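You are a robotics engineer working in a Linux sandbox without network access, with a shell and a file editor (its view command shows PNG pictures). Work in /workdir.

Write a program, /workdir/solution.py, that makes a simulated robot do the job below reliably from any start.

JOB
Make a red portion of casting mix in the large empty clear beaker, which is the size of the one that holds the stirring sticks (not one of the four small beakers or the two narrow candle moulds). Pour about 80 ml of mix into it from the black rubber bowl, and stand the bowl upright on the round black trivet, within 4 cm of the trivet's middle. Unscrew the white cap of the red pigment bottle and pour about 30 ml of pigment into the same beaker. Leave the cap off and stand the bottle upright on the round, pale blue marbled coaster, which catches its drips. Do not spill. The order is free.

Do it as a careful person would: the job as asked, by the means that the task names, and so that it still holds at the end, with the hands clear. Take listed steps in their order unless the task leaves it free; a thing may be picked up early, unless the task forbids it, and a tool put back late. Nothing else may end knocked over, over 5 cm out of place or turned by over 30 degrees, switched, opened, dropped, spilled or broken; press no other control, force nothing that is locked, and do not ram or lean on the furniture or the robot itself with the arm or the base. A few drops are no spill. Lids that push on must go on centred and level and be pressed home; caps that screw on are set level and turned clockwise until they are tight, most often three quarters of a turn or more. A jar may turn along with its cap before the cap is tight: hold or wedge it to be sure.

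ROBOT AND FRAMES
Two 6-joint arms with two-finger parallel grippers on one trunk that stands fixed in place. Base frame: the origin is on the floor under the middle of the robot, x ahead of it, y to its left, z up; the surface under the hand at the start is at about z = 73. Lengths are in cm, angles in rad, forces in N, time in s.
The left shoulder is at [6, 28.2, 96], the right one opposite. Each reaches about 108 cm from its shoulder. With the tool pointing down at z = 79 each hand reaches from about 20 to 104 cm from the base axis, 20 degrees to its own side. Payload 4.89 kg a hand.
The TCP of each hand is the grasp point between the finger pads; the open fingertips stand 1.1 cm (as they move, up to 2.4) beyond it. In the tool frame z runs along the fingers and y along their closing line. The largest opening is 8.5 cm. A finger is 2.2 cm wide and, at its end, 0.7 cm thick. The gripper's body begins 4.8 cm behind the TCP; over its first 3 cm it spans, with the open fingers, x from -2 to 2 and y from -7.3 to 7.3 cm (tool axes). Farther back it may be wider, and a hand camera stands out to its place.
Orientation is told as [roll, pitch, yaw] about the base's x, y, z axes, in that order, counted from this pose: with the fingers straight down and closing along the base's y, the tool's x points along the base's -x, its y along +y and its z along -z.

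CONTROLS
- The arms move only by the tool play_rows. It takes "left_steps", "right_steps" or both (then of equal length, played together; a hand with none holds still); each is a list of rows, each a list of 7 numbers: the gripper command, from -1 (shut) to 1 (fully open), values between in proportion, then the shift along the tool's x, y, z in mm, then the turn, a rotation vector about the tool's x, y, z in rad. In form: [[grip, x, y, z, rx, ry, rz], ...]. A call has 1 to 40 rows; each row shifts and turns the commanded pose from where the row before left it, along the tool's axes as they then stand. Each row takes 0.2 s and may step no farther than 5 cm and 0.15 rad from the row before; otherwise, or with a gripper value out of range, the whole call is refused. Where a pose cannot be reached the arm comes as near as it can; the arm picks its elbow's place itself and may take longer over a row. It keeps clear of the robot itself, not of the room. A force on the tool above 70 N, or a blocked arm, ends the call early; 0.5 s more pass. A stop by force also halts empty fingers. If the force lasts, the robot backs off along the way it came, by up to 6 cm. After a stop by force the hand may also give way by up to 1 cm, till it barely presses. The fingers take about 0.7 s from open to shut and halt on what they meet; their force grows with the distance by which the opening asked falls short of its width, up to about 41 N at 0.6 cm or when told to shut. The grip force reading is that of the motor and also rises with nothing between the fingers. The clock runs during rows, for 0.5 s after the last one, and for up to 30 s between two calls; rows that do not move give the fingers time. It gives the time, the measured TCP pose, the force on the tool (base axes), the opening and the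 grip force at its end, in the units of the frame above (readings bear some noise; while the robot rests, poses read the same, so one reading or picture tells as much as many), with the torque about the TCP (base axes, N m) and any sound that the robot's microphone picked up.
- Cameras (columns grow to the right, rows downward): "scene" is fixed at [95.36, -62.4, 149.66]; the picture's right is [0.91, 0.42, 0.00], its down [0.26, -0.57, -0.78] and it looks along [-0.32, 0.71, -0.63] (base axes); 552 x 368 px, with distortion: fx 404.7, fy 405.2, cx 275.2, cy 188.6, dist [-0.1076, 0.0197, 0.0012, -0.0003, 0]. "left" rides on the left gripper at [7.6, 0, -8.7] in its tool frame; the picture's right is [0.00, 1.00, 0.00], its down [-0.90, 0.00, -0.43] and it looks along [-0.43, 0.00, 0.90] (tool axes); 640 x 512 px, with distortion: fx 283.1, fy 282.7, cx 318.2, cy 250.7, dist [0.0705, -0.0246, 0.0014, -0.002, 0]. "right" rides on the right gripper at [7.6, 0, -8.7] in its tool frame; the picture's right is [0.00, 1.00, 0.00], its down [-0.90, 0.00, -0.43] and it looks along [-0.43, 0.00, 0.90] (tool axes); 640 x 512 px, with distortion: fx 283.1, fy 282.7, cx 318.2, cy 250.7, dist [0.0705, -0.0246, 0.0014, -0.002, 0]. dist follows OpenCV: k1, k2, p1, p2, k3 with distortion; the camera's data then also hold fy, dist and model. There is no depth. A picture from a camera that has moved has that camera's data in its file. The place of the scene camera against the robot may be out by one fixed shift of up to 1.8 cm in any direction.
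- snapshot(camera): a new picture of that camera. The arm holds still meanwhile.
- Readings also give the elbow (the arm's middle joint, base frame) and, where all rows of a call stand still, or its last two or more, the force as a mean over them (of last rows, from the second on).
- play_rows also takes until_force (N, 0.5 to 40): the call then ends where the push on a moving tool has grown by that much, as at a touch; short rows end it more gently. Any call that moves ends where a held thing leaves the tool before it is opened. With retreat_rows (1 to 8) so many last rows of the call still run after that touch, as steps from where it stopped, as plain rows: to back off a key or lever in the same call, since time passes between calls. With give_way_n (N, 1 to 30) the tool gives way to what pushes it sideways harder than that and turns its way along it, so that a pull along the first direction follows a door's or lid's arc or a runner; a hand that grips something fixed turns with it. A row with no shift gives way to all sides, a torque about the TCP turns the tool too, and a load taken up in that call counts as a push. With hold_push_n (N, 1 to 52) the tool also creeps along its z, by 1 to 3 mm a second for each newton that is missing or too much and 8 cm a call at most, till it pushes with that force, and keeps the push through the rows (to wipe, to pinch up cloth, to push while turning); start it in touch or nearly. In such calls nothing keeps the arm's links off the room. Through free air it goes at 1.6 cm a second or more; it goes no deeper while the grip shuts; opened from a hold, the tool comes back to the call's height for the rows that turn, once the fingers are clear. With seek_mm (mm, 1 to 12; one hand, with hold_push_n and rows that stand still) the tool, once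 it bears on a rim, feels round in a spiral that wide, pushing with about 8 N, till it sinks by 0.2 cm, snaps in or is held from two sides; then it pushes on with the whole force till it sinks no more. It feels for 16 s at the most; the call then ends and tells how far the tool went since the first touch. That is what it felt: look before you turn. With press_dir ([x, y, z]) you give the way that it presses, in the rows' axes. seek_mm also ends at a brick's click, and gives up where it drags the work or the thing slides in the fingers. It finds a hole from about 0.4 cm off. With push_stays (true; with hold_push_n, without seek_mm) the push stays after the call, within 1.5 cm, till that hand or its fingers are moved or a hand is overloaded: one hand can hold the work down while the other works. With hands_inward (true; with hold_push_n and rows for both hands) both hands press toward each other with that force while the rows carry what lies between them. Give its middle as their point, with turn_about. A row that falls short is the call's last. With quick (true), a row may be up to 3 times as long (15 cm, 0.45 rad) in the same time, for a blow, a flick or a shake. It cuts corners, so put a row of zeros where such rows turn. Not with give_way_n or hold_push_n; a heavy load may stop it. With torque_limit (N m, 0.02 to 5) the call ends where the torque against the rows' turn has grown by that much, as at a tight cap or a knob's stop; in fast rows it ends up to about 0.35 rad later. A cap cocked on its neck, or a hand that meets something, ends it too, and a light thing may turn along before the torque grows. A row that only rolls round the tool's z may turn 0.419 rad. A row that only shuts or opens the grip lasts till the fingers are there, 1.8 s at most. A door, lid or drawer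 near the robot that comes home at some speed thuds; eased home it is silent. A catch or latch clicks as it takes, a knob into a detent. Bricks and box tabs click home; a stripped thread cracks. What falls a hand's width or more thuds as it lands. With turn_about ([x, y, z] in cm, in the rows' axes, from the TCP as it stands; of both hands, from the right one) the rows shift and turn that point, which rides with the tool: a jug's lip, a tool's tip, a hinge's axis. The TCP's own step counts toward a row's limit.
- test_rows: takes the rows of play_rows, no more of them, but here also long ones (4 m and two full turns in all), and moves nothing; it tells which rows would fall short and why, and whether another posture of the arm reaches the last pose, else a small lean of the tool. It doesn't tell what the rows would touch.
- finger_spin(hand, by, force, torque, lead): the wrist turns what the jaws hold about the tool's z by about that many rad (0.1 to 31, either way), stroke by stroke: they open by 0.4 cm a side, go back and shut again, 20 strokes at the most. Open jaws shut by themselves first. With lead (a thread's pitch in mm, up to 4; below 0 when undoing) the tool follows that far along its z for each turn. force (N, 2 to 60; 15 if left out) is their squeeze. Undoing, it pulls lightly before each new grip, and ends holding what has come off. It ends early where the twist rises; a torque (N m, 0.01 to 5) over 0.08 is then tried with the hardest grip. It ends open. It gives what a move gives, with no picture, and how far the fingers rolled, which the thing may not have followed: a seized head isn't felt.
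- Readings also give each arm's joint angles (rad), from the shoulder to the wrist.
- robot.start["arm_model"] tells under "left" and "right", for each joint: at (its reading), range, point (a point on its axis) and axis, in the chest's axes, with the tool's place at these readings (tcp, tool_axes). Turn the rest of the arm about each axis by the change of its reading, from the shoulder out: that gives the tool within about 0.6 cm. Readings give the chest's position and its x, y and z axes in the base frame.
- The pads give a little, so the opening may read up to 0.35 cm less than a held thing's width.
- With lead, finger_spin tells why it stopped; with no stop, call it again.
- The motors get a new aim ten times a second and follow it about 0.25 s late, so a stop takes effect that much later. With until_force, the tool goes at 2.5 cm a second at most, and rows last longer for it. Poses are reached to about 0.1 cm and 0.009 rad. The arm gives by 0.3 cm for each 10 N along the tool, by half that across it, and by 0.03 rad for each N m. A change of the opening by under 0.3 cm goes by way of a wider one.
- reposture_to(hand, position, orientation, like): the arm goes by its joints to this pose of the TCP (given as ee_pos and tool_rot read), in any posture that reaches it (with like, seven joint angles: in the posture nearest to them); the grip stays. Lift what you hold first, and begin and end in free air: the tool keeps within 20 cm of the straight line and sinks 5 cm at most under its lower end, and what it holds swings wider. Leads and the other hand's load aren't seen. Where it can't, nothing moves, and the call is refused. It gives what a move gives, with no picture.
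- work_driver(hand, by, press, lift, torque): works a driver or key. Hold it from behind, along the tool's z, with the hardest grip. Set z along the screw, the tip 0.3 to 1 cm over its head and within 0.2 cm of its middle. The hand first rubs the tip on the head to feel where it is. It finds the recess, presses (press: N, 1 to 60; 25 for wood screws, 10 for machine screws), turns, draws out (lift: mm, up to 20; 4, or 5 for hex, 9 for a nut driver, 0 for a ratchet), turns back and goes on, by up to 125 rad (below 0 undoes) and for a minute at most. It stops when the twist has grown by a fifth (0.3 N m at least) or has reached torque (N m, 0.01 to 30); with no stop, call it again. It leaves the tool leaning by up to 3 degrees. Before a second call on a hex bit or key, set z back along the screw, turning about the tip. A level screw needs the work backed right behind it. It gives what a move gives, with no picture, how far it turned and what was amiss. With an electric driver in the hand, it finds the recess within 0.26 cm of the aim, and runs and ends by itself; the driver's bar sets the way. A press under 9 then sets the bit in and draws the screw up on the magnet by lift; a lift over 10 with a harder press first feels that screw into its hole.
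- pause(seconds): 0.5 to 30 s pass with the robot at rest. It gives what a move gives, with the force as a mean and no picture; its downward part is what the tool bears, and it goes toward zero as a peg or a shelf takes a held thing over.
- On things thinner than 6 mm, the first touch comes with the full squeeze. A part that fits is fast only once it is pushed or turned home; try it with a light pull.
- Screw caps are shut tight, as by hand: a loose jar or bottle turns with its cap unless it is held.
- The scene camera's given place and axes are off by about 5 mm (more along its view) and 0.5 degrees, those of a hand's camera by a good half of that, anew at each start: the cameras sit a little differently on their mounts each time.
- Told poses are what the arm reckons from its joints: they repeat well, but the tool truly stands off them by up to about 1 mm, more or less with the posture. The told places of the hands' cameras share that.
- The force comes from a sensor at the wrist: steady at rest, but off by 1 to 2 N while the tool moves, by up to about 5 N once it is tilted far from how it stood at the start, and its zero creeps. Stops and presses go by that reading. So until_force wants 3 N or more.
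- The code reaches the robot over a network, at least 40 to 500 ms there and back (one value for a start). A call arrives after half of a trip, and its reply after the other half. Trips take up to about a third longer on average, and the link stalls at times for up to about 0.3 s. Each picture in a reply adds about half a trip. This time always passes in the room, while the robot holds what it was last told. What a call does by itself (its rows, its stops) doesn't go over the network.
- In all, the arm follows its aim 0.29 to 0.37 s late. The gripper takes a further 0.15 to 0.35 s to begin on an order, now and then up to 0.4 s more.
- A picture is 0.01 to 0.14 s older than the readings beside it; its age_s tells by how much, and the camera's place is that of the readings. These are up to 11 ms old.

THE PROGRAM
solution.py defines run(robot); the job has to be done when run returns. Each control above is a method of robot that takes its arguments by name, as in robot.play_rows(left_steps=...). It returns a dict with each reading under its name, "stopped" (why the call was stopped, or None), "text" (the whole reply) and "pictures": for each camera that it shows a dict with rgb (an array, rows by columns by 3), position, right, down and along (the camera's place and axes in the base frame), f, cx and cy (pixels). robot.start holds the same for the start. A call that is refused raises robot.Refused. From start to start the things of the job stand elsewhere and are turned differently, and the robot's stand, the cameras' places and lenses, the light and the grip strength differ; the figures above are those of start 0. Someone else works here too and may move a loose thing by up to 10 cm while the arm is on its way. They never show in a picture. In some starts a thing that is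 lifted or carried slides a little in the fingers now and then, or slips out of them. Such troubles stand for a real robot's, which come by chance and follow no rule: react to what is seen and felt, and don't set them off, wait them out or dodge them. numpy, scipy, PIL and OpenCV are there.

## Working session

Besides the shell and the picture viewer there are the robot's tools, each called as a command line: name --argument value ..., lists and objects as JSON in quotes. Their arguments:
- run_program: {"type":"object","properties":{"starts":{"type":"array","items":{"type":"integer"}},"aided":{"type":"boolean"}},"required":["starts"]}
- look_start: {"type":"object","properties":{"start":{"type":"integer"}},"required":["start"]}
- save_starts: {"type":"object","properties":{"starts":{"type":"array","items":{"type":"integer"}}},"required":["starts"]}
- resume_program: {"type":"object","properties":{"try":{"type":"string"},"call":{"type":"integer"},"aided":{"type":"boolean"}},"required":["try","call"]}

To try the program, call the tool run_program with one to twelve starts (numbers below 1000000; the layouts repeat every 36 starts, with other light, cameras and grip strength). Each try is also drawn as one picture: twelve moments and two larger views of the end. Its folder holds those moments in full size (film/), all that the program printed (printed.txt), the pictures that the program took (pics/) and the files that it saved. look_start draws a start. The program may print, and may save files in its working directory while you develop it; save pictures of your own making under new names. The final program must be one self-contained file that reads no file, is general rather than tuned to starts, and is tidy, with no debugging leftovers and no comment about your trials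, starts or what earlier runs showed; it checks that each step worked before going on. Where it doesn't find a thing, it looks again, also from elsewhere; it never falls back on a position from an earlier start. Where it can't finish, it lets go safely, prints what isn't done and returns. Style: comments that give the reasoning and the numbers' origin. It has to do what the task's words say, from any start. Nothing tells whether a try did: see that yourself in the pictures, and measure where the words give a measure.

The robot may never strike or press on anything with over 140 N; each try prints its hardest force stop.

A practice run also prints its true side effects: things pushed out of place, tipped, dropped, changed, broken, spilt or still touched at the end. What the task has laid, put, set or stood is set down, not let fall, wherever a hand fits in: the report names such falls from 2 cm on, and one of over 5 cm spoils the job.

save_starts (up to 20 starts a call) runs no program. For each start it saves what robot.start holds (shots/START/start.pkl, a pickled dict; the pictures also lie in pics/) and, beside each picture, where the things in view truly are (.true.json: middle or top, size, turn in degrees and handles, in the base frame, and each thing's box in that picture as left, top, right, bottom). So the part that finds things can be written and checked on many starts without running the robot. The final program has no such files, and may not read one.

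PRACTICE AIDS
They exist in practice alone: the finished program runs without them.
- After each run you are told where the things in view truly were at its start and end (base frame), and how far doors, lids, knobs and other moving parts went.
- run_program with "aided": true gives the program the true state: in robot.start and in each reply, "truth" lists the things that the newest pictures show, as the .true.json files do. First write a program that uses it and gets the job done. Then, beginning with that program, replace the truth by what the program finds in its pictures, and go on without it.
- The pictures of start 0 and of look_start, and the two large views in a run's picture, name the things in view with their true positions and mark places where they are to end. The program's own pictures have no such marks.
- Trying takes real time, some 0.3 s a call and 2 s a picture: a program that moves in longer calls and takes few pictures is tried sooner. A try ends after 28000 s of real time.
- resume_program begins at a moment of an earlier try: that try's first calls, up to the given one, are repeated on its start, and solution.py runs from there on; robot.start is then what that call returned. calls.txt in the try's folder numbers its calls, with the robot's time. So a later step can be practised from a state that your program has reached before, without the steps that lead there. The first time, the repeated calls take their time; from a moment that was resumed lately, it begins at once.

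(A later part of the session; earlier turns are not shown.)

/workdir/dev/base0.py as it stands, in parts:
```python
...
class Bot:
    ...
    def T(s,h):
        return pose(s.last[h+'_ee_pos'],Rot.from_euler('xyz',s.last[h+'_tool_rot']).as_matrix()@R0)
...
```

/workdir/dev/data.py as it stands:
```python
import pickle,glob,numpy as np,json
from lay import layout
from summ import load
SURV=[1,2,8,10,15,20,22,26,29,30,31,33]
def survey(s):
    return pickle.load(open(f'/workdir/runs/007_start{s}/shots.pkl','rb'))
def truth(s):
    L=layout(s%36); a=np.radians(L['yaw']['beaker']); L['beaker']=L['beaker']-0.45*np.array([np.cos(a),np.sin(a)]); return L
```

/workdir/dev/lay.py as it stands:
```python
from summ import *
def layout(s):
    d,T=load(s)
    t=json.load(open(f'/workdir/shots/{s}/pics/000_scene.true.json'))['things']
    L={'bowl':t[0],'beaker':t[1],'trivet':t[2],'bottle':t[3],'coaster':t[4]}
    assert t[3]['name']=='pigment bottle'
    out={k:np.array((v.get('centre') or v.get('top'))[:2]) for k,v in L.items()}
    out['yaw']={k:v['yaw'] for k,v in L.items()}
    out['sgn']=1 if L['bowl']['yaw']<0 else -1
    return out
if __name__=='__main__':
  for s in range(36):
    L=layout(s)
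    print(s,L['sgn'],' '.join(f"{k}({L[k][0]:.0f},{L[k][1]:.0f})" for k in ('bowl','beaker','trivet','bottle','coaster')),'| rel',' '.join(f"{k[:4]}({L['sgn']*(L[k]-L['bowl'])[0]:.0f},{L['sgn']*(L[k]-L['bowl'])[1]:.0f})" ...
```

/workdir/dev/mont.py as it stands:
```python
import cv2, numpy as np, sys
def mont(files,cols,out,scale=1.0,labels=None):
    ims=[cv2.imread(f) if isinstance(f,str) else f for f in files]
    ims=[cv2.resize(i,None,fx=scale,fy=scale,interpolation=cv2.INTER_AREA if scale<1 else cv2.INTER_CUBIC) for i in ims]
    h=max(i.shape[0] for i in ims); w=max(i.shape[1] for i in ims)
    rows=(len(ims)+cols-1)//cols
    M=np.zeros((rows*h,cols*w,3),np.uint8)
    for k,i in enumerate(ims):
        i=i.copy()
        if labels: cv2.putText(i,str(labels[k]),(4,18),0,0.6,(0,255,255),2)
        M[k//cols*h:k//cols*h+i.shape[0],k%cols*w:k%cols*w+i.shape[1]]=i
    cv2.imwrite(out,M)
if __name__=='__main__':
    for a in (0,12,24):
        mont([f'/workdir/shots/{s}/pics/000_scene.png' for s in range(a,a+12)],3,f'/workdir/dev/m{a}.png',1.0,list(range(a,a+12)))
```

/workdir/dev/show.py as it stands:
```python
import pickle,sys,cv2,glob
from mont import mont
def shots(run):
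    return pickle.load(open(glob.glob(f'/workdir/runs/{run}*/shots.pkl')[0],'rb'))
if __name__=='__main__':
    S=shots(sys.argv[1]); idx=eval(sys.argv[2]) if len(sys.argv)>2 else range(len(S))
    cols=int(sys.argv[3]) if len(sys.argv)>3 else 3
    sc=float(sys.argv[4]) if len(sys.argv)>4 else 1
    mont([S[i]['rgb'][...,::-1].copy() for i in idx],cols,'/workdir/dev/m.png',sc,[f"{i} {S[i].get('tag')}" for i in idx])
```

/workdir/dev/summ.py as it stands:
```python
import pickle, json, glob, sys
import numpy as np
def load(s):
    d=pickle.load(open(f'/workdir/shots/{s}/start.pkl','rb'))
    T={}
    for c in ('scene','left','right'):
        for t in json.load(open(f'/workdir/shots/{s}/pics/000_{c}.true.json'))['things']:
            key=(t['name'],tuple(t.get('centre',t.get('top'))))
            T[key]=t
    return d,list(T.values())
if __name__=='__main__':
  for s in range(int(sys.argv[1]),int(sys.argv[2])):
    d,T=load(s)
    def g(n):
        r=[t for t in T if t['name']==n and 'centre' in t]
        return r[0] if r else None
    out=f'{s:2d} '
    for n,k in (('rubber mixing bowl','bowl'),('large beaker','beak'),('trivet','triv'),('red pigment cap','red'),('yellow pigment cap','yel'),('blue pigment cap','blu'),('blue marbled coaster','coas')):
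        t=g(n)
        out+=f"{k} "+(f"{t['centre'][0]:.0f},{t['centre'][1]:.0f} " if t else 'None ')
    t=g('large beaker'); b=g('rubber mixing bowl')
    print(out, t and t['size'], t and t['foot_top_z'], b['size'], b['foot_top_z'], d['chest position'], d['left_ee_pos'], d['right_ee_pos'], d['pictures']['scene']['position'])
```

View /workdir/dev/m.png

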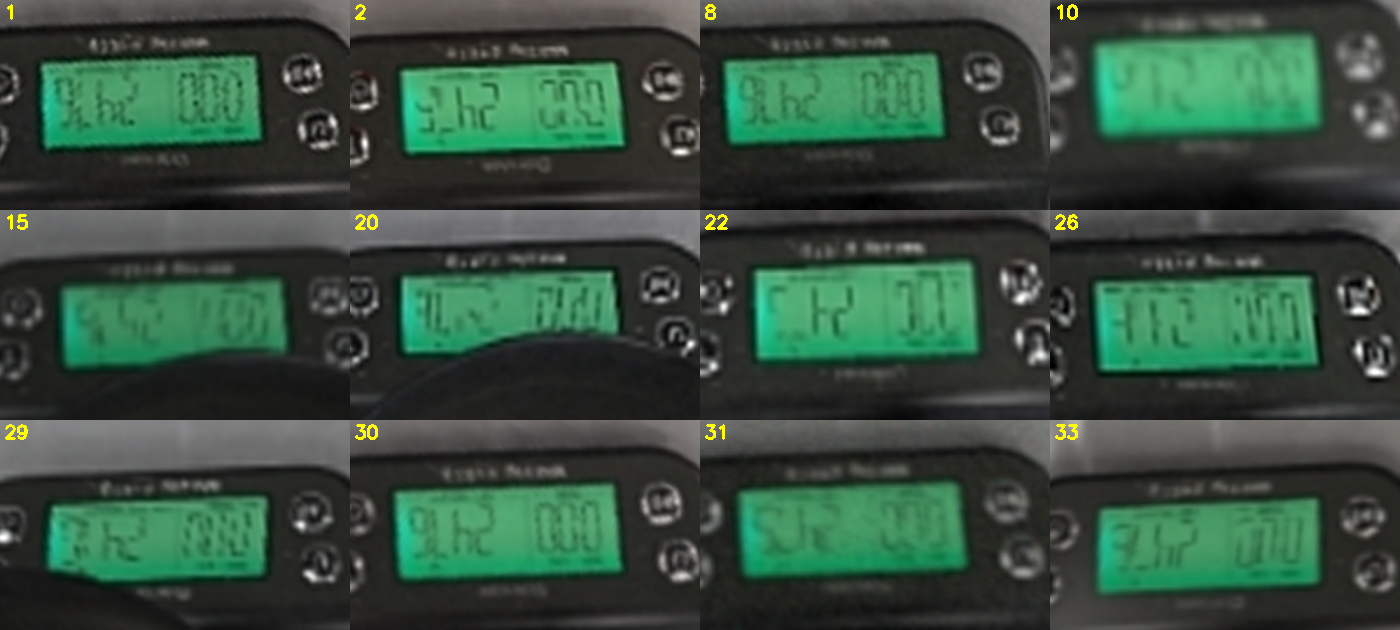

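```bash
mkdir -p /workdir/dev/src; cd /workdir/dev; cat > t6.py <<'E'
import numpy as np, cv2
from show import shots
from mont import mont
S3=shots('003'); S4=shots('004'); S5=shots('005'); S6=shots('006')
for n,S in (('3',S3),('4',S4),('5',S5),('6',S6)): print(n,[(i,p['tag'],p.get('cam','')[:1]) for i,p in enumerate(S)])
L=[S4[1],S4[3],S4[16],S6[10],S6[11],S6[21],S5[0],S5[2],S5[4]]
mont([p['rgb'][...,::-1].copy() for p in L],3,'m.png',0.85,[p['tag'] for p in L])
import json
t=json.load(open('/workdir/shots/22/pics/000_scene.true.json'))
print([ (x['name'],x['size']) for x in t['things']])
E
python3 t6.py
```

```text
3 [(0, 'grip side', 'l'), (1, 'grip camside', 'l'), (2, 'grip back', 'l'), (3, 'grip back 6.8', 'l'), (4, '6.8', 'r'), (5, 'grip back 4.2', 'l'), (6, '4.2', 'r'), (7, 'grip back 0', 'l'), (8, '0', 'r'), (9, 'bowl side', 'r'), (10, 'bowl top', 'r'), (11, 'display', 'r'), (12, 'bottle side', 'r'), (13, 'beaker side', 'r'), (14, 'beaker top', 'r'), (15, '', 's')]
4 [(0, 'empty', 'l'), (1, 'pre', 'r'), (2, 'shut', 'r'), (3, 'lifted', 'r'), (4, '38 a', 'l'), (5, '38 b', 'l'), (6, '41 a', 'l'), (7, '41 b', 'l'), (8, '44 a', 'l'), (9, '44 b', 'l'), (10, '47 a', 'l'), (11, '47 b', 'l'), (12, '50 a', 'l'), (13, '50 b', 'l'), (14, '53 a', 'l'), (15, '53 b', 'l'), (16, 'tilted', 'r'), (17, 'late', 'l'), (18, 'after', 'l'), (19, 'bowl top', 'r')]
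5 [(0, 'pre', 'r'), (1, 'at', 'r'), (2, 'hold', 'r'), (3, 'above', 'l'), (4, 'at', 'l'), (5, '', 's'), (6, 'stroke0', 's'), (7, 'stroke1', 's'), (8, 'stroke2', 's'), (9, 'stroke3', 's'), (10, 'stroke4', 's'), (11, 'off', 'l'), (12, 'off', 's')]
6 [(0, 'cap', 'l'), (1, 'in bottle', 'r'), (2, 'in bottle', 'r'), (3, 'lifted', 'r'), (4, 'empty', 'l'), (5, '38', 'r'), (6, '52', 'l'), (7, '52', 'r'), (8, 'after', 'l'), (9, 'scale', 'r'), (10, 'pre', 'r'), (11, 'lifted', 'r'), (12, '40', 'l'), (13, '48', 'l'), (14, '52', 'l'), (15, '56', 'l'), (16, '60', 'l'), (17, '64', 'l'), (18, '68', 'l'), (19, '72', 'l'), (20, '76', 'l'), (21, 'tilted', 'r'), (22, '', 's'), (23, 'after', 'l')]
[('rubber mixing bowl', [13.2, 13.2, 8.8]), ('large beaker', [8.5, 7.6, 9.8]), ('trivet', [9.8, 9.8]), ('pigment bottle', [6.8, 6.8, 10.0]), ('blue marbled coaster', [8.6, 8.6, 1.0]), ('stirring stick', [1.0, 0.3, 14.1]), ('stirring stick', [1.0, 0.3, 14.1]), ('stirring stick', [1.0, 0.3, 14.1]), ('stirring stick', [1.0, 0.3, 14.1]), ('stirring stick', [1.0, 0.3, 14.1]), ('stirring stick', [1.0, 0.3, 14.1]), ('stirring stick', [1.0, 0.3, 14.1]), ('stirring stick', [1.0, 0.3, 14.1]), ('stirring stick', [1.0, 0.3, 14.1]), ('stirring stick', [1.0, 0.3, 14.1]), ('stirring stick', [1.0, 0.3, 14.1])]
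```

View /workdir/dev/m.png

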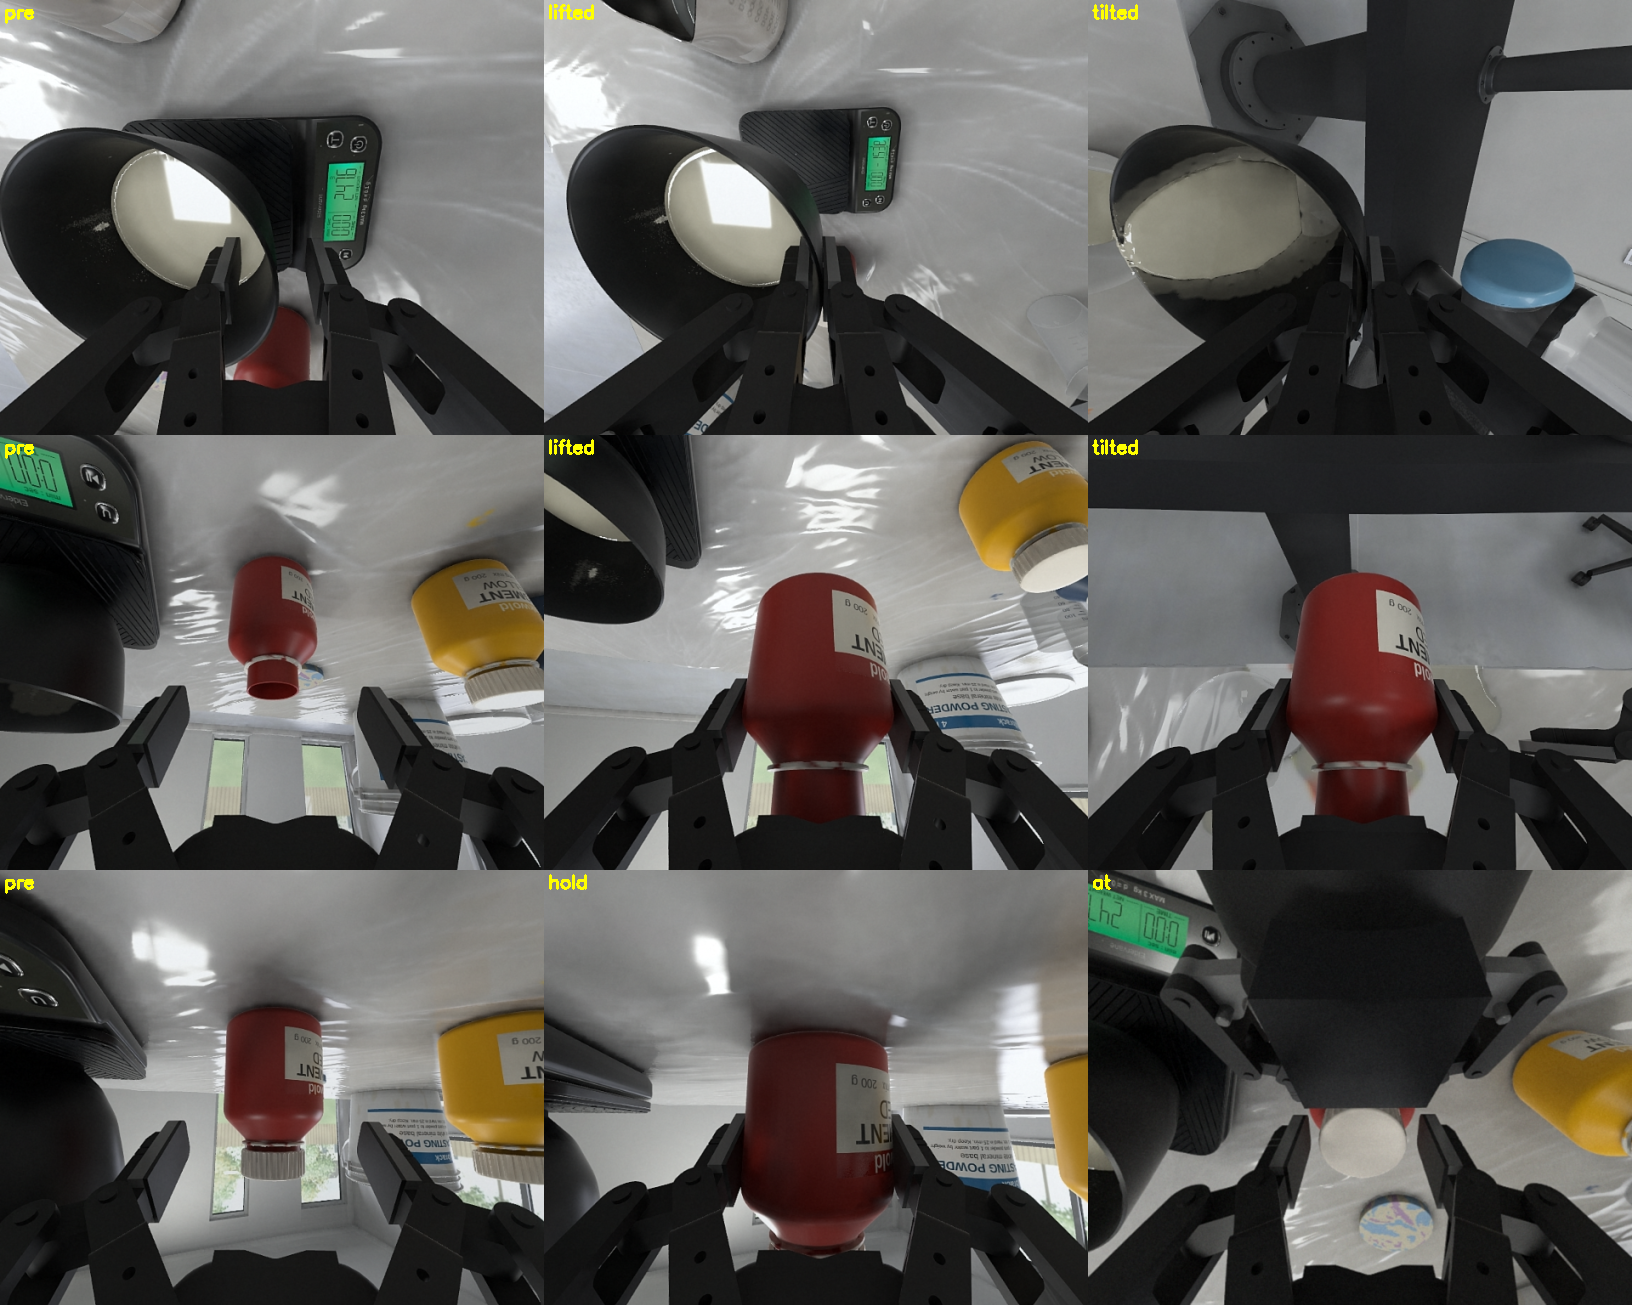

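```bash
cd /workdir/dev; cat > src/p1.py <<'E'
import itertools
from dataclasses import dataclass

import cv2
import numpy as np
from scipy import ndimage, optimize, signal
from scipy.spatial.distance import cdist
from scipy.spatial.transform import Rotation

HANDS = ("left", "right")
OTHER = {"left": "right", "right": "left"}
SIDE = {"left": 1, "right": -1}
TABLE = 73.0    # height of the work surface, from the task
WIDEST = 8.5    # largest opening of the jaws


class Failed(Exception):
    """A step could not be done; the message says why."""


# ---------------------------------------------------------------- geometry

X, Y, Z = np.eye(3)
FINGERS_DOWN = np.diag([-1.0, 1, -1, 1])


def shift(x=0.0, y=0.0, z=0.0):
    pose = np.eye(4)
    pose[:3, 3] = x, y, z
    return pose


def turn(degrees):
    """The pose that turns about a vector by the vector's length."""
    pose = np.eye(4)
    pose[:3, :3] = cv2.Rodrigues(np.radians(np.asarray(degrees, float)))[0]
    return pose


def turn_of(pose):
    return np.degrees(Rotation.from_matrix(pose[:3, :3]).as_rotvec())


def pitched(degrees):
    """The tool pointing along x and so far below level, its camera under it."""
    return turn((degrees - 90) * Y) @ FINGERS_DOWN


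def moved(pose, points):
    return np.asarray(points, float) @ pose[:3, :3].T + pose[:3, 3]


def norm(vectors):
    return np.linalg.norm(vectors, axis=-1)


inv = np.linalg.inv


def rings(profile, count=72):
    """Points on the circles (radius, height) about the z axis."""
    angle = np.linspace(0, 2 * np.pi, count, endpoint=False)
    return np.vstack([np.c_[r * np.cos(angle), r * np.sin(angle), np.full(count, h)] for r, h in profile])
E
cat > t7.py <<'E'
exec(open('src/p1.py').read())
from show import shots
from mont import mont
from data import *
S3=shots('003'); S4=shots('004'); S5=shots('005'); S6=shots('006')
def und(p):
    K=np.array([[p['f'],0,p['cx']],[0,p['fy'],p['cy']],[0,0,1]])
    C=np.eye(4); C[:3]=np.c_[p['right'],p['down'],p['along'],p['position']]
    return cv2.undistort(p['rgb'],K,np.array(p['dist'],float)),K@inv(C)[:3]
def proj(P,Xs):
    q=Xs@P[:,:3].T+P[:,3]; return q[:,:2]/np.maximum(q[:,2:],.3)
def fingers(w):
    tip=2.4-1.3*(w/WIDEST)**3; y=w/2
    out=[]
    for s in (1,-1):
        for part in ([(1.1,y,tip),(1.1,y+.8,tip),(1.1,y,tip-3.9),(1.1,y+1.6,tip-3.9)],
                     [(1.9,y,tip-4.1),(1.9,y+1.3,tip-3.9),(1.9,.6,-7.5),(1.9,2.2,-8.5)],
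                     [(0.7,y+1,tip-3.6),(0.7,y+3.2,tip-4.3),(0.7,y/8+6.3,-8.5),(0.7,2,-8.5)]):
            out.append(np.array([(k*a,s*b,c) for a,b,c in part for k in (1,-1)]))
    out.append(np.array([(k*a,s*b,c) for a,b,c in [(1.4,1.9,-4.8),(3.0,3,-7.5)] for k in (1,-1) for s in (1,-1)]))
    return out
ims=[]
for p,w in ((survey(22)[5],8.5),(survey(1)[4],8.5),(S3[4],6.8),(S3[6],4.2),(S4[1],3.5),(S4[3],.5)):
    im,P=und(p); im=(255*(im[...,::-1]/255)**.6).astype(np.uint8); T=p['TL'] if p['cam']=='left' else p['TR']
    for part in fingers(w):
        cv2.polylines(im,[cv2.convexHull(proj(P,moved(T,part)).astype(np.int32))],True,(0,255,0))
    ims.append(im)
mont(ims,3,'m.png',.8)
E
python3 t7.py
```

```text
(no output)
```

View /workdir/dev/m.png

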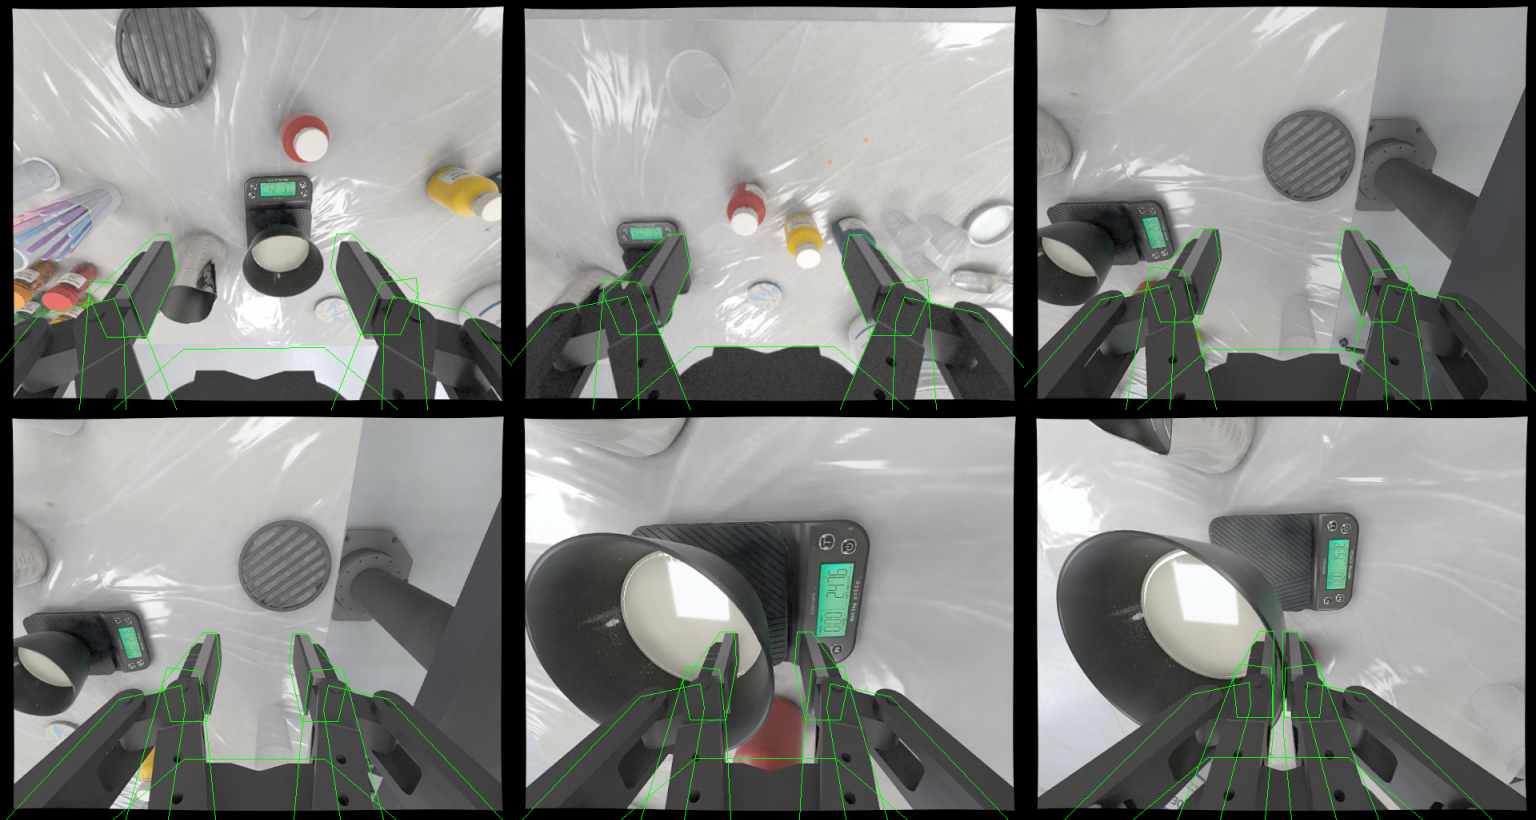

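```bash
cd /workdir/dev; cat > src/p2.py <<'E'


# -------------------------------------------------------------- the things

# Every thing is round, so its shape is one or more convex parts, each a list of
# circles (radius, height over its foot), measured in close pictures.
CAP = [(2.1, 8.8), (2.1, 10.25)]
BODY = [(3.1, 0.05), (3.4, 0.5), (3.4, 6.1), (3.15, 6.75), (2.0, 8.0)]
SHAPES = {
    "bowl": [[(3.0, 0.0), (4.2, 1.0), (4.9, 2.4), (5.45, 4.2), (6.6, 8.7)]],
    "trivet": [[(7.2, 0.7), (7.2, 1.3)]],
    "capped bottle": [BODY, CAP],
    "bottle": [BODY],
    "coaster": [[(4.3, 0.1), (4.3, 0.95)]],
    "beaker": [[(3.05, 0.1), (3.75, 9.75)]],
}


# ------------------------------------------------------------------ seeing

def ramp(value, low, high):
    return np.clip((value - low) / (high - low), 0, 1)


def finger_parts(width):
    """Corners of the gripper's parts that its own camera sees (tool frame)."""
    y, tip = width / 2, 2.4 - 1.3 * (width / WIDEST) ** 3
    pad = [(1.1, y, tip), (1.1, y + 0.8, tip), (1.1, y, tip - 3.9), (1.1, y + 1.6, tip - 3.9)]
    links = [(1.4, y, tip - 3.9), (1.4, y + 2.6, tip - 4.1), (1.9, 0.6, -7.5), (1.4, 7.3, -7.2)]
    palm = [(1.4, 0, -4.8), (1.4, 1.9, -4.8), (3.7, 0, -7.5), (3.7, 3.7, -7.5)]
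    return [np.array([(a * x, side * y, z) for x, y, z in part for a in (1, -1)])
            for part in (pad, links, palm) for side in (1, -1)]


class View:
    """A hand camera's picture without its distortion, and what is hidden in it."""

    def __init__(self, picture, camera):
        self.camera = camera
        self.lens = np.array([[picture["f"], 0, picture["cx"]],
                              [0, picture.get("fy", picture["f"]), picture["cy"]], [0, 0, 1]])
        self.told = np.eye(4)
        self.told[:3] = np.column_stack([picture[key] for key in ("right", "down", "along", "position")])
        rgb = np.asarray(picture["rgb"], np.uint8)
        distortion = np.array(picture.get("dist", [0] * 5), float)
        self.rgb = cv2.GaussianBlur(cv2.undistort(rgb.astype(np.float32), self.lens, distortion), (0, 0), 0.7)
        frame = cv2.undistort(np.ones(rgb.shape[:2], np.uint8), self.lens, distortion)
        self.shown = cv2.erode(frame, np.ones((7, 7)), borderValue=0)
        # On a log scale an edge is as strong in the shade as in the light.
        self.log = np.log(self.rgb + 20)
        self.tints = {}

    def matrix(self):
        return self.lens @ inv(self.told @ self.camera.mount)[:3]

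    def pixels(self, points):
        spots = moved(self.matrix(), points)
        return spots[..., :2] / np.maximum(spots[..., 2:], 0.3)

    def hide(self, points, margin=10):
        """Marks what lies behind a convex body as unseen."""
        if moved(self.matrix(), points)[:, 2].max() > 1:
            hull = cv2.convexHull(self.pixels(points).astype(np.int32))
            cv2.fillConvexPoly(self.shown, hull, 0)
            cv2.polylines(self.shown, [hull], True, 0, 2 * margin)

    def tint(self, name):
        """How well each pixel has this look, from 0 to 1, judged against the table's colour."""
        if not self.tints:
            red, green, blue = cv2.split(self.rgb / self.camera.grey)
            top, low = np.maximum.reduce([red, green, blue]), np.minimum.reduce([red, green, blue])
            colour = (top - low) / (top + 0.1)
            pale = ramp(top, 0.4, 0.6) * ramp(colour, 0.45, 0.3)
            # Marbling is pale blue and pale yellow side by side.
            hue = (blue - red) / (top + 0.1) * cv2.erode(pale, np.ones((3, 3)))
            mottle = np.abs(hue - cv2.GaussianBlur(hue, (0, 0), 4))
            self.tints = {
                "dark": ramp(top, 0.7, 0.45) * ramp(colour, 0.45, 0.3),
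                "pale": pale,
                "red": ramp((red - green) / (top + 0.1), 0.3, 0.45) * ramp((green - blue) / (top + 0.1), 0.3, 0.15),
                "marbled": ramp(cv2.blur(mottle, (7, 7)), 0.012, 0.04) * pale,
            }
        return self.tints[name]


def sample(image, pixels):
    flat = pixels.reshape(-1, pixels.shape[-2], 2).astype(np.float32)
    return cv2.remap(image, flat, None, cv2.INTER_LINEAR).reshape(pixels.shape[:-1] + image.shape[2:])


@dataclass
class Camera:
    """What is learnt of a hand camera: how it sits off its told place, and the table's colour in it."""
    mount: np.ndarray
    grey: np.ndarray = None


class Chart:
    """Several views laid over a level grid. Only what truly is at a height coincides there."""

    def __init__(self, views, low, high, step=0.25):
        self.views, self.low, self.step = views, np.array(low, float), step
        self.size = tuple(((np.array(high) - low) / step).astype(int))
        self.places = self.low + step * np.moveaxis(np.indices(self.size), 0, -1)

    def lay(self, view, image, z):
        cells = np.array([[0, self.step, self.low[0]], [self.step, 0, self.low[1]], [0, 0, z], [0, 0, 1]])
        return cv2.warpPerspective(image, view.matrix() @ cells, self.size[::-1],
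                                   flags=cv2.INTER_LINEAR | cv2.WARP_INVERSE_MAP)

    def shown(self, view, z):
        depth = view.matrix()[2]
        return self.lay(view, view.shown, z) * (self.places @ depth[:2] + depth[2] * z + depth[3] > 3)

    def cue(self, look, radius, z):
        """For each place, how much of the circle round it has this look, or is an edge."""
        span = np.arange(-int(radius / self.step) - 3, int(radius / self.step) + 4) * self.step
        offset = span[:, None] + 1j * span
        circle = np.exp(-0.5 * ((abs(offset) - radius) / (0.7 * self.step)) ** 2)
        circle /= circle.sum()
        total, count = 0, 0.0
        for view in self.views:
            shown = self.shown(view, z)
            if look == "edge":
                flat = self.lay(view, view.log, z)
                slope = (cv2.Sobel(flat, -1, 0, 1) + 1j * cv2.Sobel(flat, -1, 1, 0)) / (8 * self.step)
                # Squaring drops the edge's sign, dividing its strength: a clear rim counts like a black one.
                value = (slope ** 2).sum(-1) / ((abs(slope) ** 2).sum(-1) + 0.001)
            else:
                value = self.lay(view, view.tint(look), z)
            total, count = total + value * shown, count + shown
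        kernel = circle * np.exp(-2j * np.angle(offset)) if look == "edge" else circle
        doubt = 0.12 * len(self.views) + 0.1 if look == "edge" else 0.1
        return signal.fftconvolve(total, kernel, "same").real / (signal.fftconvolve(count, circle, "same") + doubt)

    def peaks(self, score, least, count=1):
        score, found = score.copy(), []
        while len(found) < count and score.max() > least:
            found.append(self.places[np.unravel_index(score.argmax(), self.size)])
            score[norm(self.places - found[-1]) < 5] = 0
        return found


def outline(view, pose, shape):
    """The curves that a thing shows in a view: its silhouette and its top circle, in its own frame."""
    curves, fronts = [], []
    for part in shape[::-1]:
        points = rings(part)
        pixels = view.pixels(moved(pose, points)).astype(np.float32)
        hull = cv2.convexHull(pixels, returnPoints=False)[:, 0]
        loops = [points[hull]]
        if moved(inv(pose), view.told[:3, 3])[2] > part[-1][1] + 1 and part is not BODY:
            loops.append(rings(part[-1:]))
        for loop in loops:
            loop = np.vstack([loop, loop[:1]])
            length = np.r_[0, np.cumsum(norm(np.diff(view.pixels(moved(pose, loop)), axis=0)))]
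            even = np.linspace(0, length[-1], int(np.clip(length[-1] / 2, 12, 300)), endpoint=False)
            curves.append((np.column_stack([np.interp(even, length, axis) for axis in loop.T]), list(fronts)))
        fronts.append(pixels[hull])
    return curves


def edges_near(view, pose, shape, reach):
    """For points of the outline, the strongest edge within reach (cm): (point, normal, pixel, strength)."""
    found = []
    for points, fronts in outline(view, pose, shape):
        pixels = view.pixels(moved(pose, points))
        tangent = np.roll(pixels, -1, 0) - np.roll(pixels, 1, 0)
        normal = tangent[:, ::-1] * [1, -1] / (norm(tangent)[:, None] + 1e-9)
        span = int(np.clip(reach * view.lens[0, 0] / norm(moved(pose, points) - view.told[:3, 3]).mean(), 2, 40)) + 1
        steps = np.arange(-span - 1, span + 2)
        across = pixels[:, None] + steps[:, None] * normal[:, None]
        usable = sample(view.shown, across)[:, span - 2:span + 5].all(1)
        for front in fronts:
            usable &= [cv2.pointPolygonTest(front, tuple(pixel), True) < -2 for pixel in pixels]
        values = sample(view.log, across)
        # Averaging along the curve lifts a faint rim out of the grain and wipes out edges that cross it.
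        slope = ndimage.uniform_filter1d(values[:, 2:] - values[:, :-2], 7, axis=0, mode="wrap")
        strength = norm(slope) * sample(view.shown, across)[:, 1:-1]
        best = 1 + (strength * np.exp(-(steps[1:-1] / span) ** 2))[:, 1:-1].argmax(1)
        before, at, after = (strength[np.arange(len(best)), best + k] for k in (-1, 0, 1))
        usable &= (at > before) & (at > after) & (at > 0.012)
        offset = best - span + 0.5 * (before - after) / (before - 2 * at + after - 1e-9)
        found.append(np.c_[points, normal, pixels + offset[:, None] * normal][usable])
    return np.vstack(found)


def fit(views, things, spread, reaches=(1.0, 0.6, 0.3, 0.2)):
    """Finds the numbers for which the outlines lie on the pictures' edges.

    things(numbers) gives (pose, shape) pairs; spread is how far from 0 each number is expected.
    """
    spread = np.array(spread, float)
    scaled = np.zeros(len(spread))

    def misses(scaled):
        poses = [pose for pose, _ in things(scaled * spread)]
        return np.concatenate([((view.pixels(moved(poses[k], edges[:, :3])) - edges[:, 5:]) * edges[:, 3:5]).sum(1)
                               for view, k, edges in matches])

    for reach in reaches:
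        matches = [(view, k, edges_near(view, pose, shape, reach))
                   for k, (pose, shape) in enumerate(things(scaled * spread)) for view in views]
        miss = misses(scaled)
        slopes = np.column_stack([misses(scaled + nudge) - miss for nudge in 0.01 * np.eye(len(spread))]) / 0.01
        change = np.zeros(len(spread))
        for _ in range(8):
            # Cauchy weights shed edges of other things; about ten neighbours err alike, hence 0.1.
            weighted = slopes.T * 0.1 / (1 + ((miss + slopes @ change) / (0.4 + 3 * reach)) ** 2)
            change = -np.linalg.solve(weighted @ slopes + np.eye(len(spread)), weighted @ miss + scaled)
        scaled += change
    return [pose for pose, _ in things(scaled * spread)]
E
cat > vt.py <<'E'
import time,sys
for f in ('p1','p2'): exec(open(f'/workdir/dev/src/{f}.py').read())
from show import shots
from mont import mont
from data import *
def mk(p,cams,w=8.5):
    v=View(p,cams[p['cam']]); T=p['TL'] if p['cam']=='left' else p['TR']
    for part in finger_parts(w): v.hide(moved(T,part))
    return v
def views(s):
    cams={h:Camera(np.eye(4)) for h in HANDS}
    V=[mk(p,cams) for p in survey(s)]
    for c in cams.values():
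        c.grey=np.percentile(np.vstack([v.rgb[::4,::4][v.shown[::4,::4]>0] for v in V[:10] if v.camera is c]),60,axis=0).astype(np.float32)
    return V,cams
def draw(v,items,crop=None,k=3,pad=15):
    im=np.clip(v.rgb[...,::-1],0,255).astype(np.uint8); im[v.shown==0]//=2
    P=np.vstack([v.pixels(moved(T,c)) for T,sh in items for c,_ in outline(v,T,sh)])
    lo=np.clip(P.min(0)-pad,0,[600,480]).astype(int); hi=np.clip(P.max(0)+pad,lo+20,[640,512]).astype(int)
    if crop is None: lo=np.array([0,0]); hi=np.array([640,512]); k=1
    else: k=crop/max(hi-lo)
    im=cv2.resize(im[lo[1]:hi[1],lo[0]:hi[0]],None,fx=k,fy=k,interpolation=cv2.INTER_CUBIC)
    for u in ((P-lo+.5)*k-.5)[::3]: cv2.circle(im,(int(round(u[0])),int(round(u[1]))),1,(0,255,0),-1)
    return im
E
cat > t8.py <<'E'
from vt import *
ims=[]
for s in (22,15,10):
    V,c=views(s); v=V[5]
    ims+= [np.clip(v.rgb[...,::-1]*(.5+.5*v.shown[...,None]),0,255).astype(np.uint8)]+[(np.dstack([v.tint('dark'),v.tint('marbled'),v.tint('red')])*255).astype(np.uint8)]
    v=V[8 if s!=15 else 1]
    ims+= [np.clip(v.rgb[...,::-1]*(.5+.5*v.shown[...,None]),0,255).astype(np.uint8)]+[(np.dstack([v.tint('dark'),v.tint('marbled'),v.tint('red')])*255).astype(np.uint8)]
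mont(ims,4,'m.png',.65)
E
python3 t8.py
```

```text
(no output)
```

View /workdir/dev/m.png

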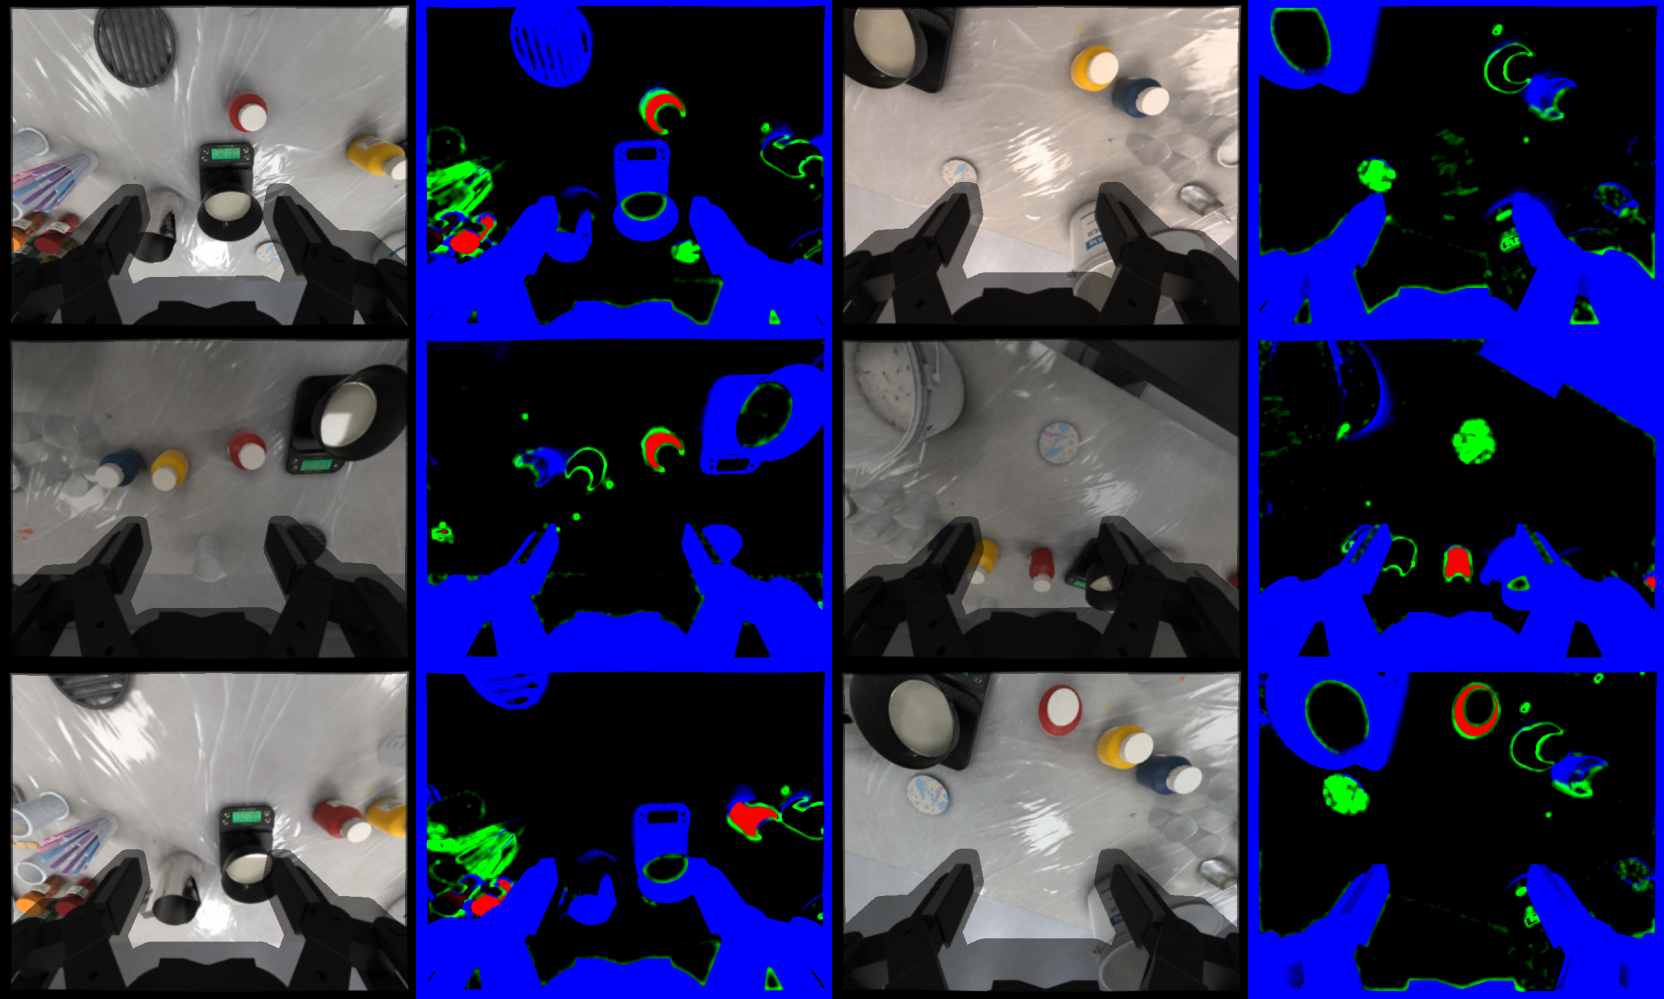

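```bash
cd /workdir/dev; cat > t9.py <<'E'
from vt import *
LOOKS={'trivet':[('edge',7.2,1.1),('dark',6.4,1.3),('dark',3,1.3),('pale',9,0.5)],
'bowl':[('edge',6.6,8.7),('dark',6.1,8.7),('dark',6.1,8.7)],
'capped bottle':[('edge',2.1,10.2),('red',2.8,6.3),('pale',1.2,10.2)],
'coaster':[('edge',4.3,.6),('marbled',3.2,1),('marbled',1.5,1),('pale',6,0.5)]}
import pickle; out={}
for s in SURV:
    V,cams=views(s); V=V[:10]; T=truth(s); t=time.time(); ch=Chart(V,(15,-65),(120,65)); txt=f'{s}'; P={}
    for n,cs in LOOKS.items():
        foot=TABLE+(2.9 if n=='bowl' else 0)
        sc=np.prod([np.maximum(ch.cue(k,r,foot+h),0) for k,r,h in cs],0)
        pk=ch.peaks(sc,0,2); val=[sc[tuple(((p-ch.low)/ch.step).round().astype(int))] for p in pk]
        txt+=f" {n[:6]} e{norm(pk[0]-T[n.split()[-1]]):.1f} {val[0]:.2f}/{val[1]:.2f}"; P[n]=shift(*pk[0],foot)
    t1=time.time()
    def things(x):
        for c,y in zip(cams.values(),(x[:6],x[6:12])): c.mount=shift(*y[:3])@turn(y[3:])
        return [(shift(*x[12+2*k:14+2*k])@P[n],SHAPES[n]) for k,n in enumerate(P)]
    R=fit(V,things,[.3]*3+[.3]*3+[.3]*3+[.3]*3+[1]*8)
    print(txt,round(t1-t,1),round(time.time()-t1,1)); print('   ',[(r[:2,3]-T[n.split()[-1]]).round(2).tolist() for r,n in zip(R,P)],[np.r_[c.mount[:3,3],turn_of(c.mount)].round(2).tolist() for c in cams.values()])
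    out[s]={h:c.mount for h,c in cams.items()},dict(zip(P,R))
pickle.dump(out,open('cal.pkl','wb'))
E
python3 t9.py
```

```text
1 trivet e0.1 0.53/0.17 bowl e0.4 0.29/0.16 capped e0.2 0.42/0.03 coaste e0.1 0.37/0.04 2.5 0.5
    [[-0.03, 0.04], [0.09, 0.1], [0.05, 0.22], [0.12, 0.22]] [[0.25, 0.03, -0.22, -0.12, 0.08, -0.05], [0.26, -0.0, -0.31, -0.1, 0.23, 0.02]]
2 trivet e0.2 0.47/0.13 bowl e0.3 0.35/0.09 capped e0.1 0.41/0.07 coaste e0.6 0.40/0.09 2.4 0.5
    [[-0.01, -0.07], [0.08, -0.02], [0.0, -0.06], [0.09, 0.02]] [[0.17, -0.05, 0.31, -0.1, -0.26, 0.07], [-0.1, 0.23, -0.01, 0.25, -0.04, -0.27]]
8 trivet e0.6 0.51/0.14 bowl e0.8 0.23/0.15 capped e0.4 0.33/0.04 coaste e0.6 0.32/0.11 2.2 0.4
    [[-0.1, -0.09], [-0.06, -0.08], [-0.07, -0.03], [-0.05, -0.02]] [[0.52, 0.15, -0.01, 0.19, -0.07, 0.06], [0.39, 0.27, -0.58, 0.07, 0.2, 0.08]]
10 trivet e0.4 0.46/0.14 bowl e0.5 0.34/0.15 capped e0.4 0.32/0.07 coaste e0.5 0.17/0.09 2.1 0.5
    [[-0.12, 0.02], [-0.03, -0.02], [0.04, 0.03], [0.06, -0.04]] [[0.01, -0.04, 0.89, 0.12, -0.18, -0.21], [-0.08, 0.15, 0.14, -0.34, 0.0, 0.27]]
15 trivet e0.6 0.61/0.11 bowl e0.3 0.34/0.06 capped e0.7 0.38/0.03 coaste e0.4 0.29/0.03 2.3 0.4
    [[0.13, 0.03], [0.07, 0.01], [0.12, -0.12], [0.14, -0.07]] [[0.25, 0.05, 0.32, 0.03, 0.16, 0.11], [-0.02, 0.34, -0.48, -0.02, 0.18, -0.18]]
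20 trivet e0.3 0.63/0.12 bowl e0.2 0.24/0.06 capped e0.2 0.40/0.03 coaste e0.1 0.34/0.03 2.3 0.4
    [[0.07, 0.05], [0.12, 0.01], [0.19, -0.08], [0.11, -0.11]] [[0.17, -0.25, -0.68, -0.2, -0.13, -0.27], [0.03, 0.26, -0.17, 0.19, 0.13, -0.0]]
22 trivet e0.1 0.54/0.13 bowl e0.2 0.42/0.15 capped e0.2 0.31/0.03 coaste e0.4 0.35/0.05 2.2 0.5
    [[-0.08, 0.02], [0.0, 0.03], [0.02, 0.07], [0.03, 0.07]] [[0.43, -0.05, 0.13, -0.09, 0.09, 0.2], [0.05, -0.07, 0.29, -0.05, -0.26, 0.02]]
26 trivet e0.5 0.44/0.14 bowl e0.3 0.39/0.15 capped e0.6 0.36/0.06 coaste e0.7 0.37/0.07 2.2 0.4
    [[0.09, -0.15], [0.13, -0.09], [0.13, -0.08], [0.11, -0.11]] [[0.18, -0.03, -0.1, 0.53, -0.07, 0.03], [-0.21, -0.04, -0.28, 0.2, 0.1, 0.04]]
29 trivet e0.1 0.62/0.12 bowl e0.3 0.41/0.07 capped e0.2 0.37/0.06 coaste e0.1 0.31/0.10 2.2 0.5
    [[-0.14, -0.02], [-0.12, -0.04], [-0.03, -0.1], [-0.11, -0.04]] [[-0.22, -0.13, 0.2, 0.08, 0.37, 0.08], [-0.34, 0.04, -0.2, -0.04, -0.1, 0.1]]
30 trivet e0.0 0.54/0.15 bowl e0.1 0.39/0.14 capped e0.2 0.42/0.04 coaste e0.2 0.21/0.15 2.2 0.4
    [[-0.14, 0.06], [0.04, 0.02], [-0.01, 0.06], [0.08, 0.09]] [[0.22, 0.08, -0.1, -0.05, -0.1, 0.2], [-0.06, -0.33, 0.25, 0.03, 0.22, 0.04]]
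31 trivet e0.2 0.55/0.14 bowl e0.2 0.34/0.08 capped e0.1 0.42/0.05 coaste e0.2 0.37/0.09 2.4 0.4
    [[-0.02, -0.02], [0.12, 0.02], [0.08, 0.04], [0.11, 0.06]] [[0.07, 0.09, 0.02, -0.31, 0.01, 0.05], [0.19, 0.01, 0.06, 0.11, -0.12, 0.12]]
33 trivet e0.5 0.39/0.17 bowl e0.3 0.29/0.10 capped e0.7 0.38/0.02 coaste e0.4 0.40/0.13 2.2 0.5
    [[-0.01, -0.04], [0.23, -0.06], [0.24, -0.07], [0.25, -0.06]] [[0.01, 0.08, 0.15, 0.58, -0.13, 0.43], [0.08, -0.09, -0.31, -0.17, 0.03, 0.52]]
```

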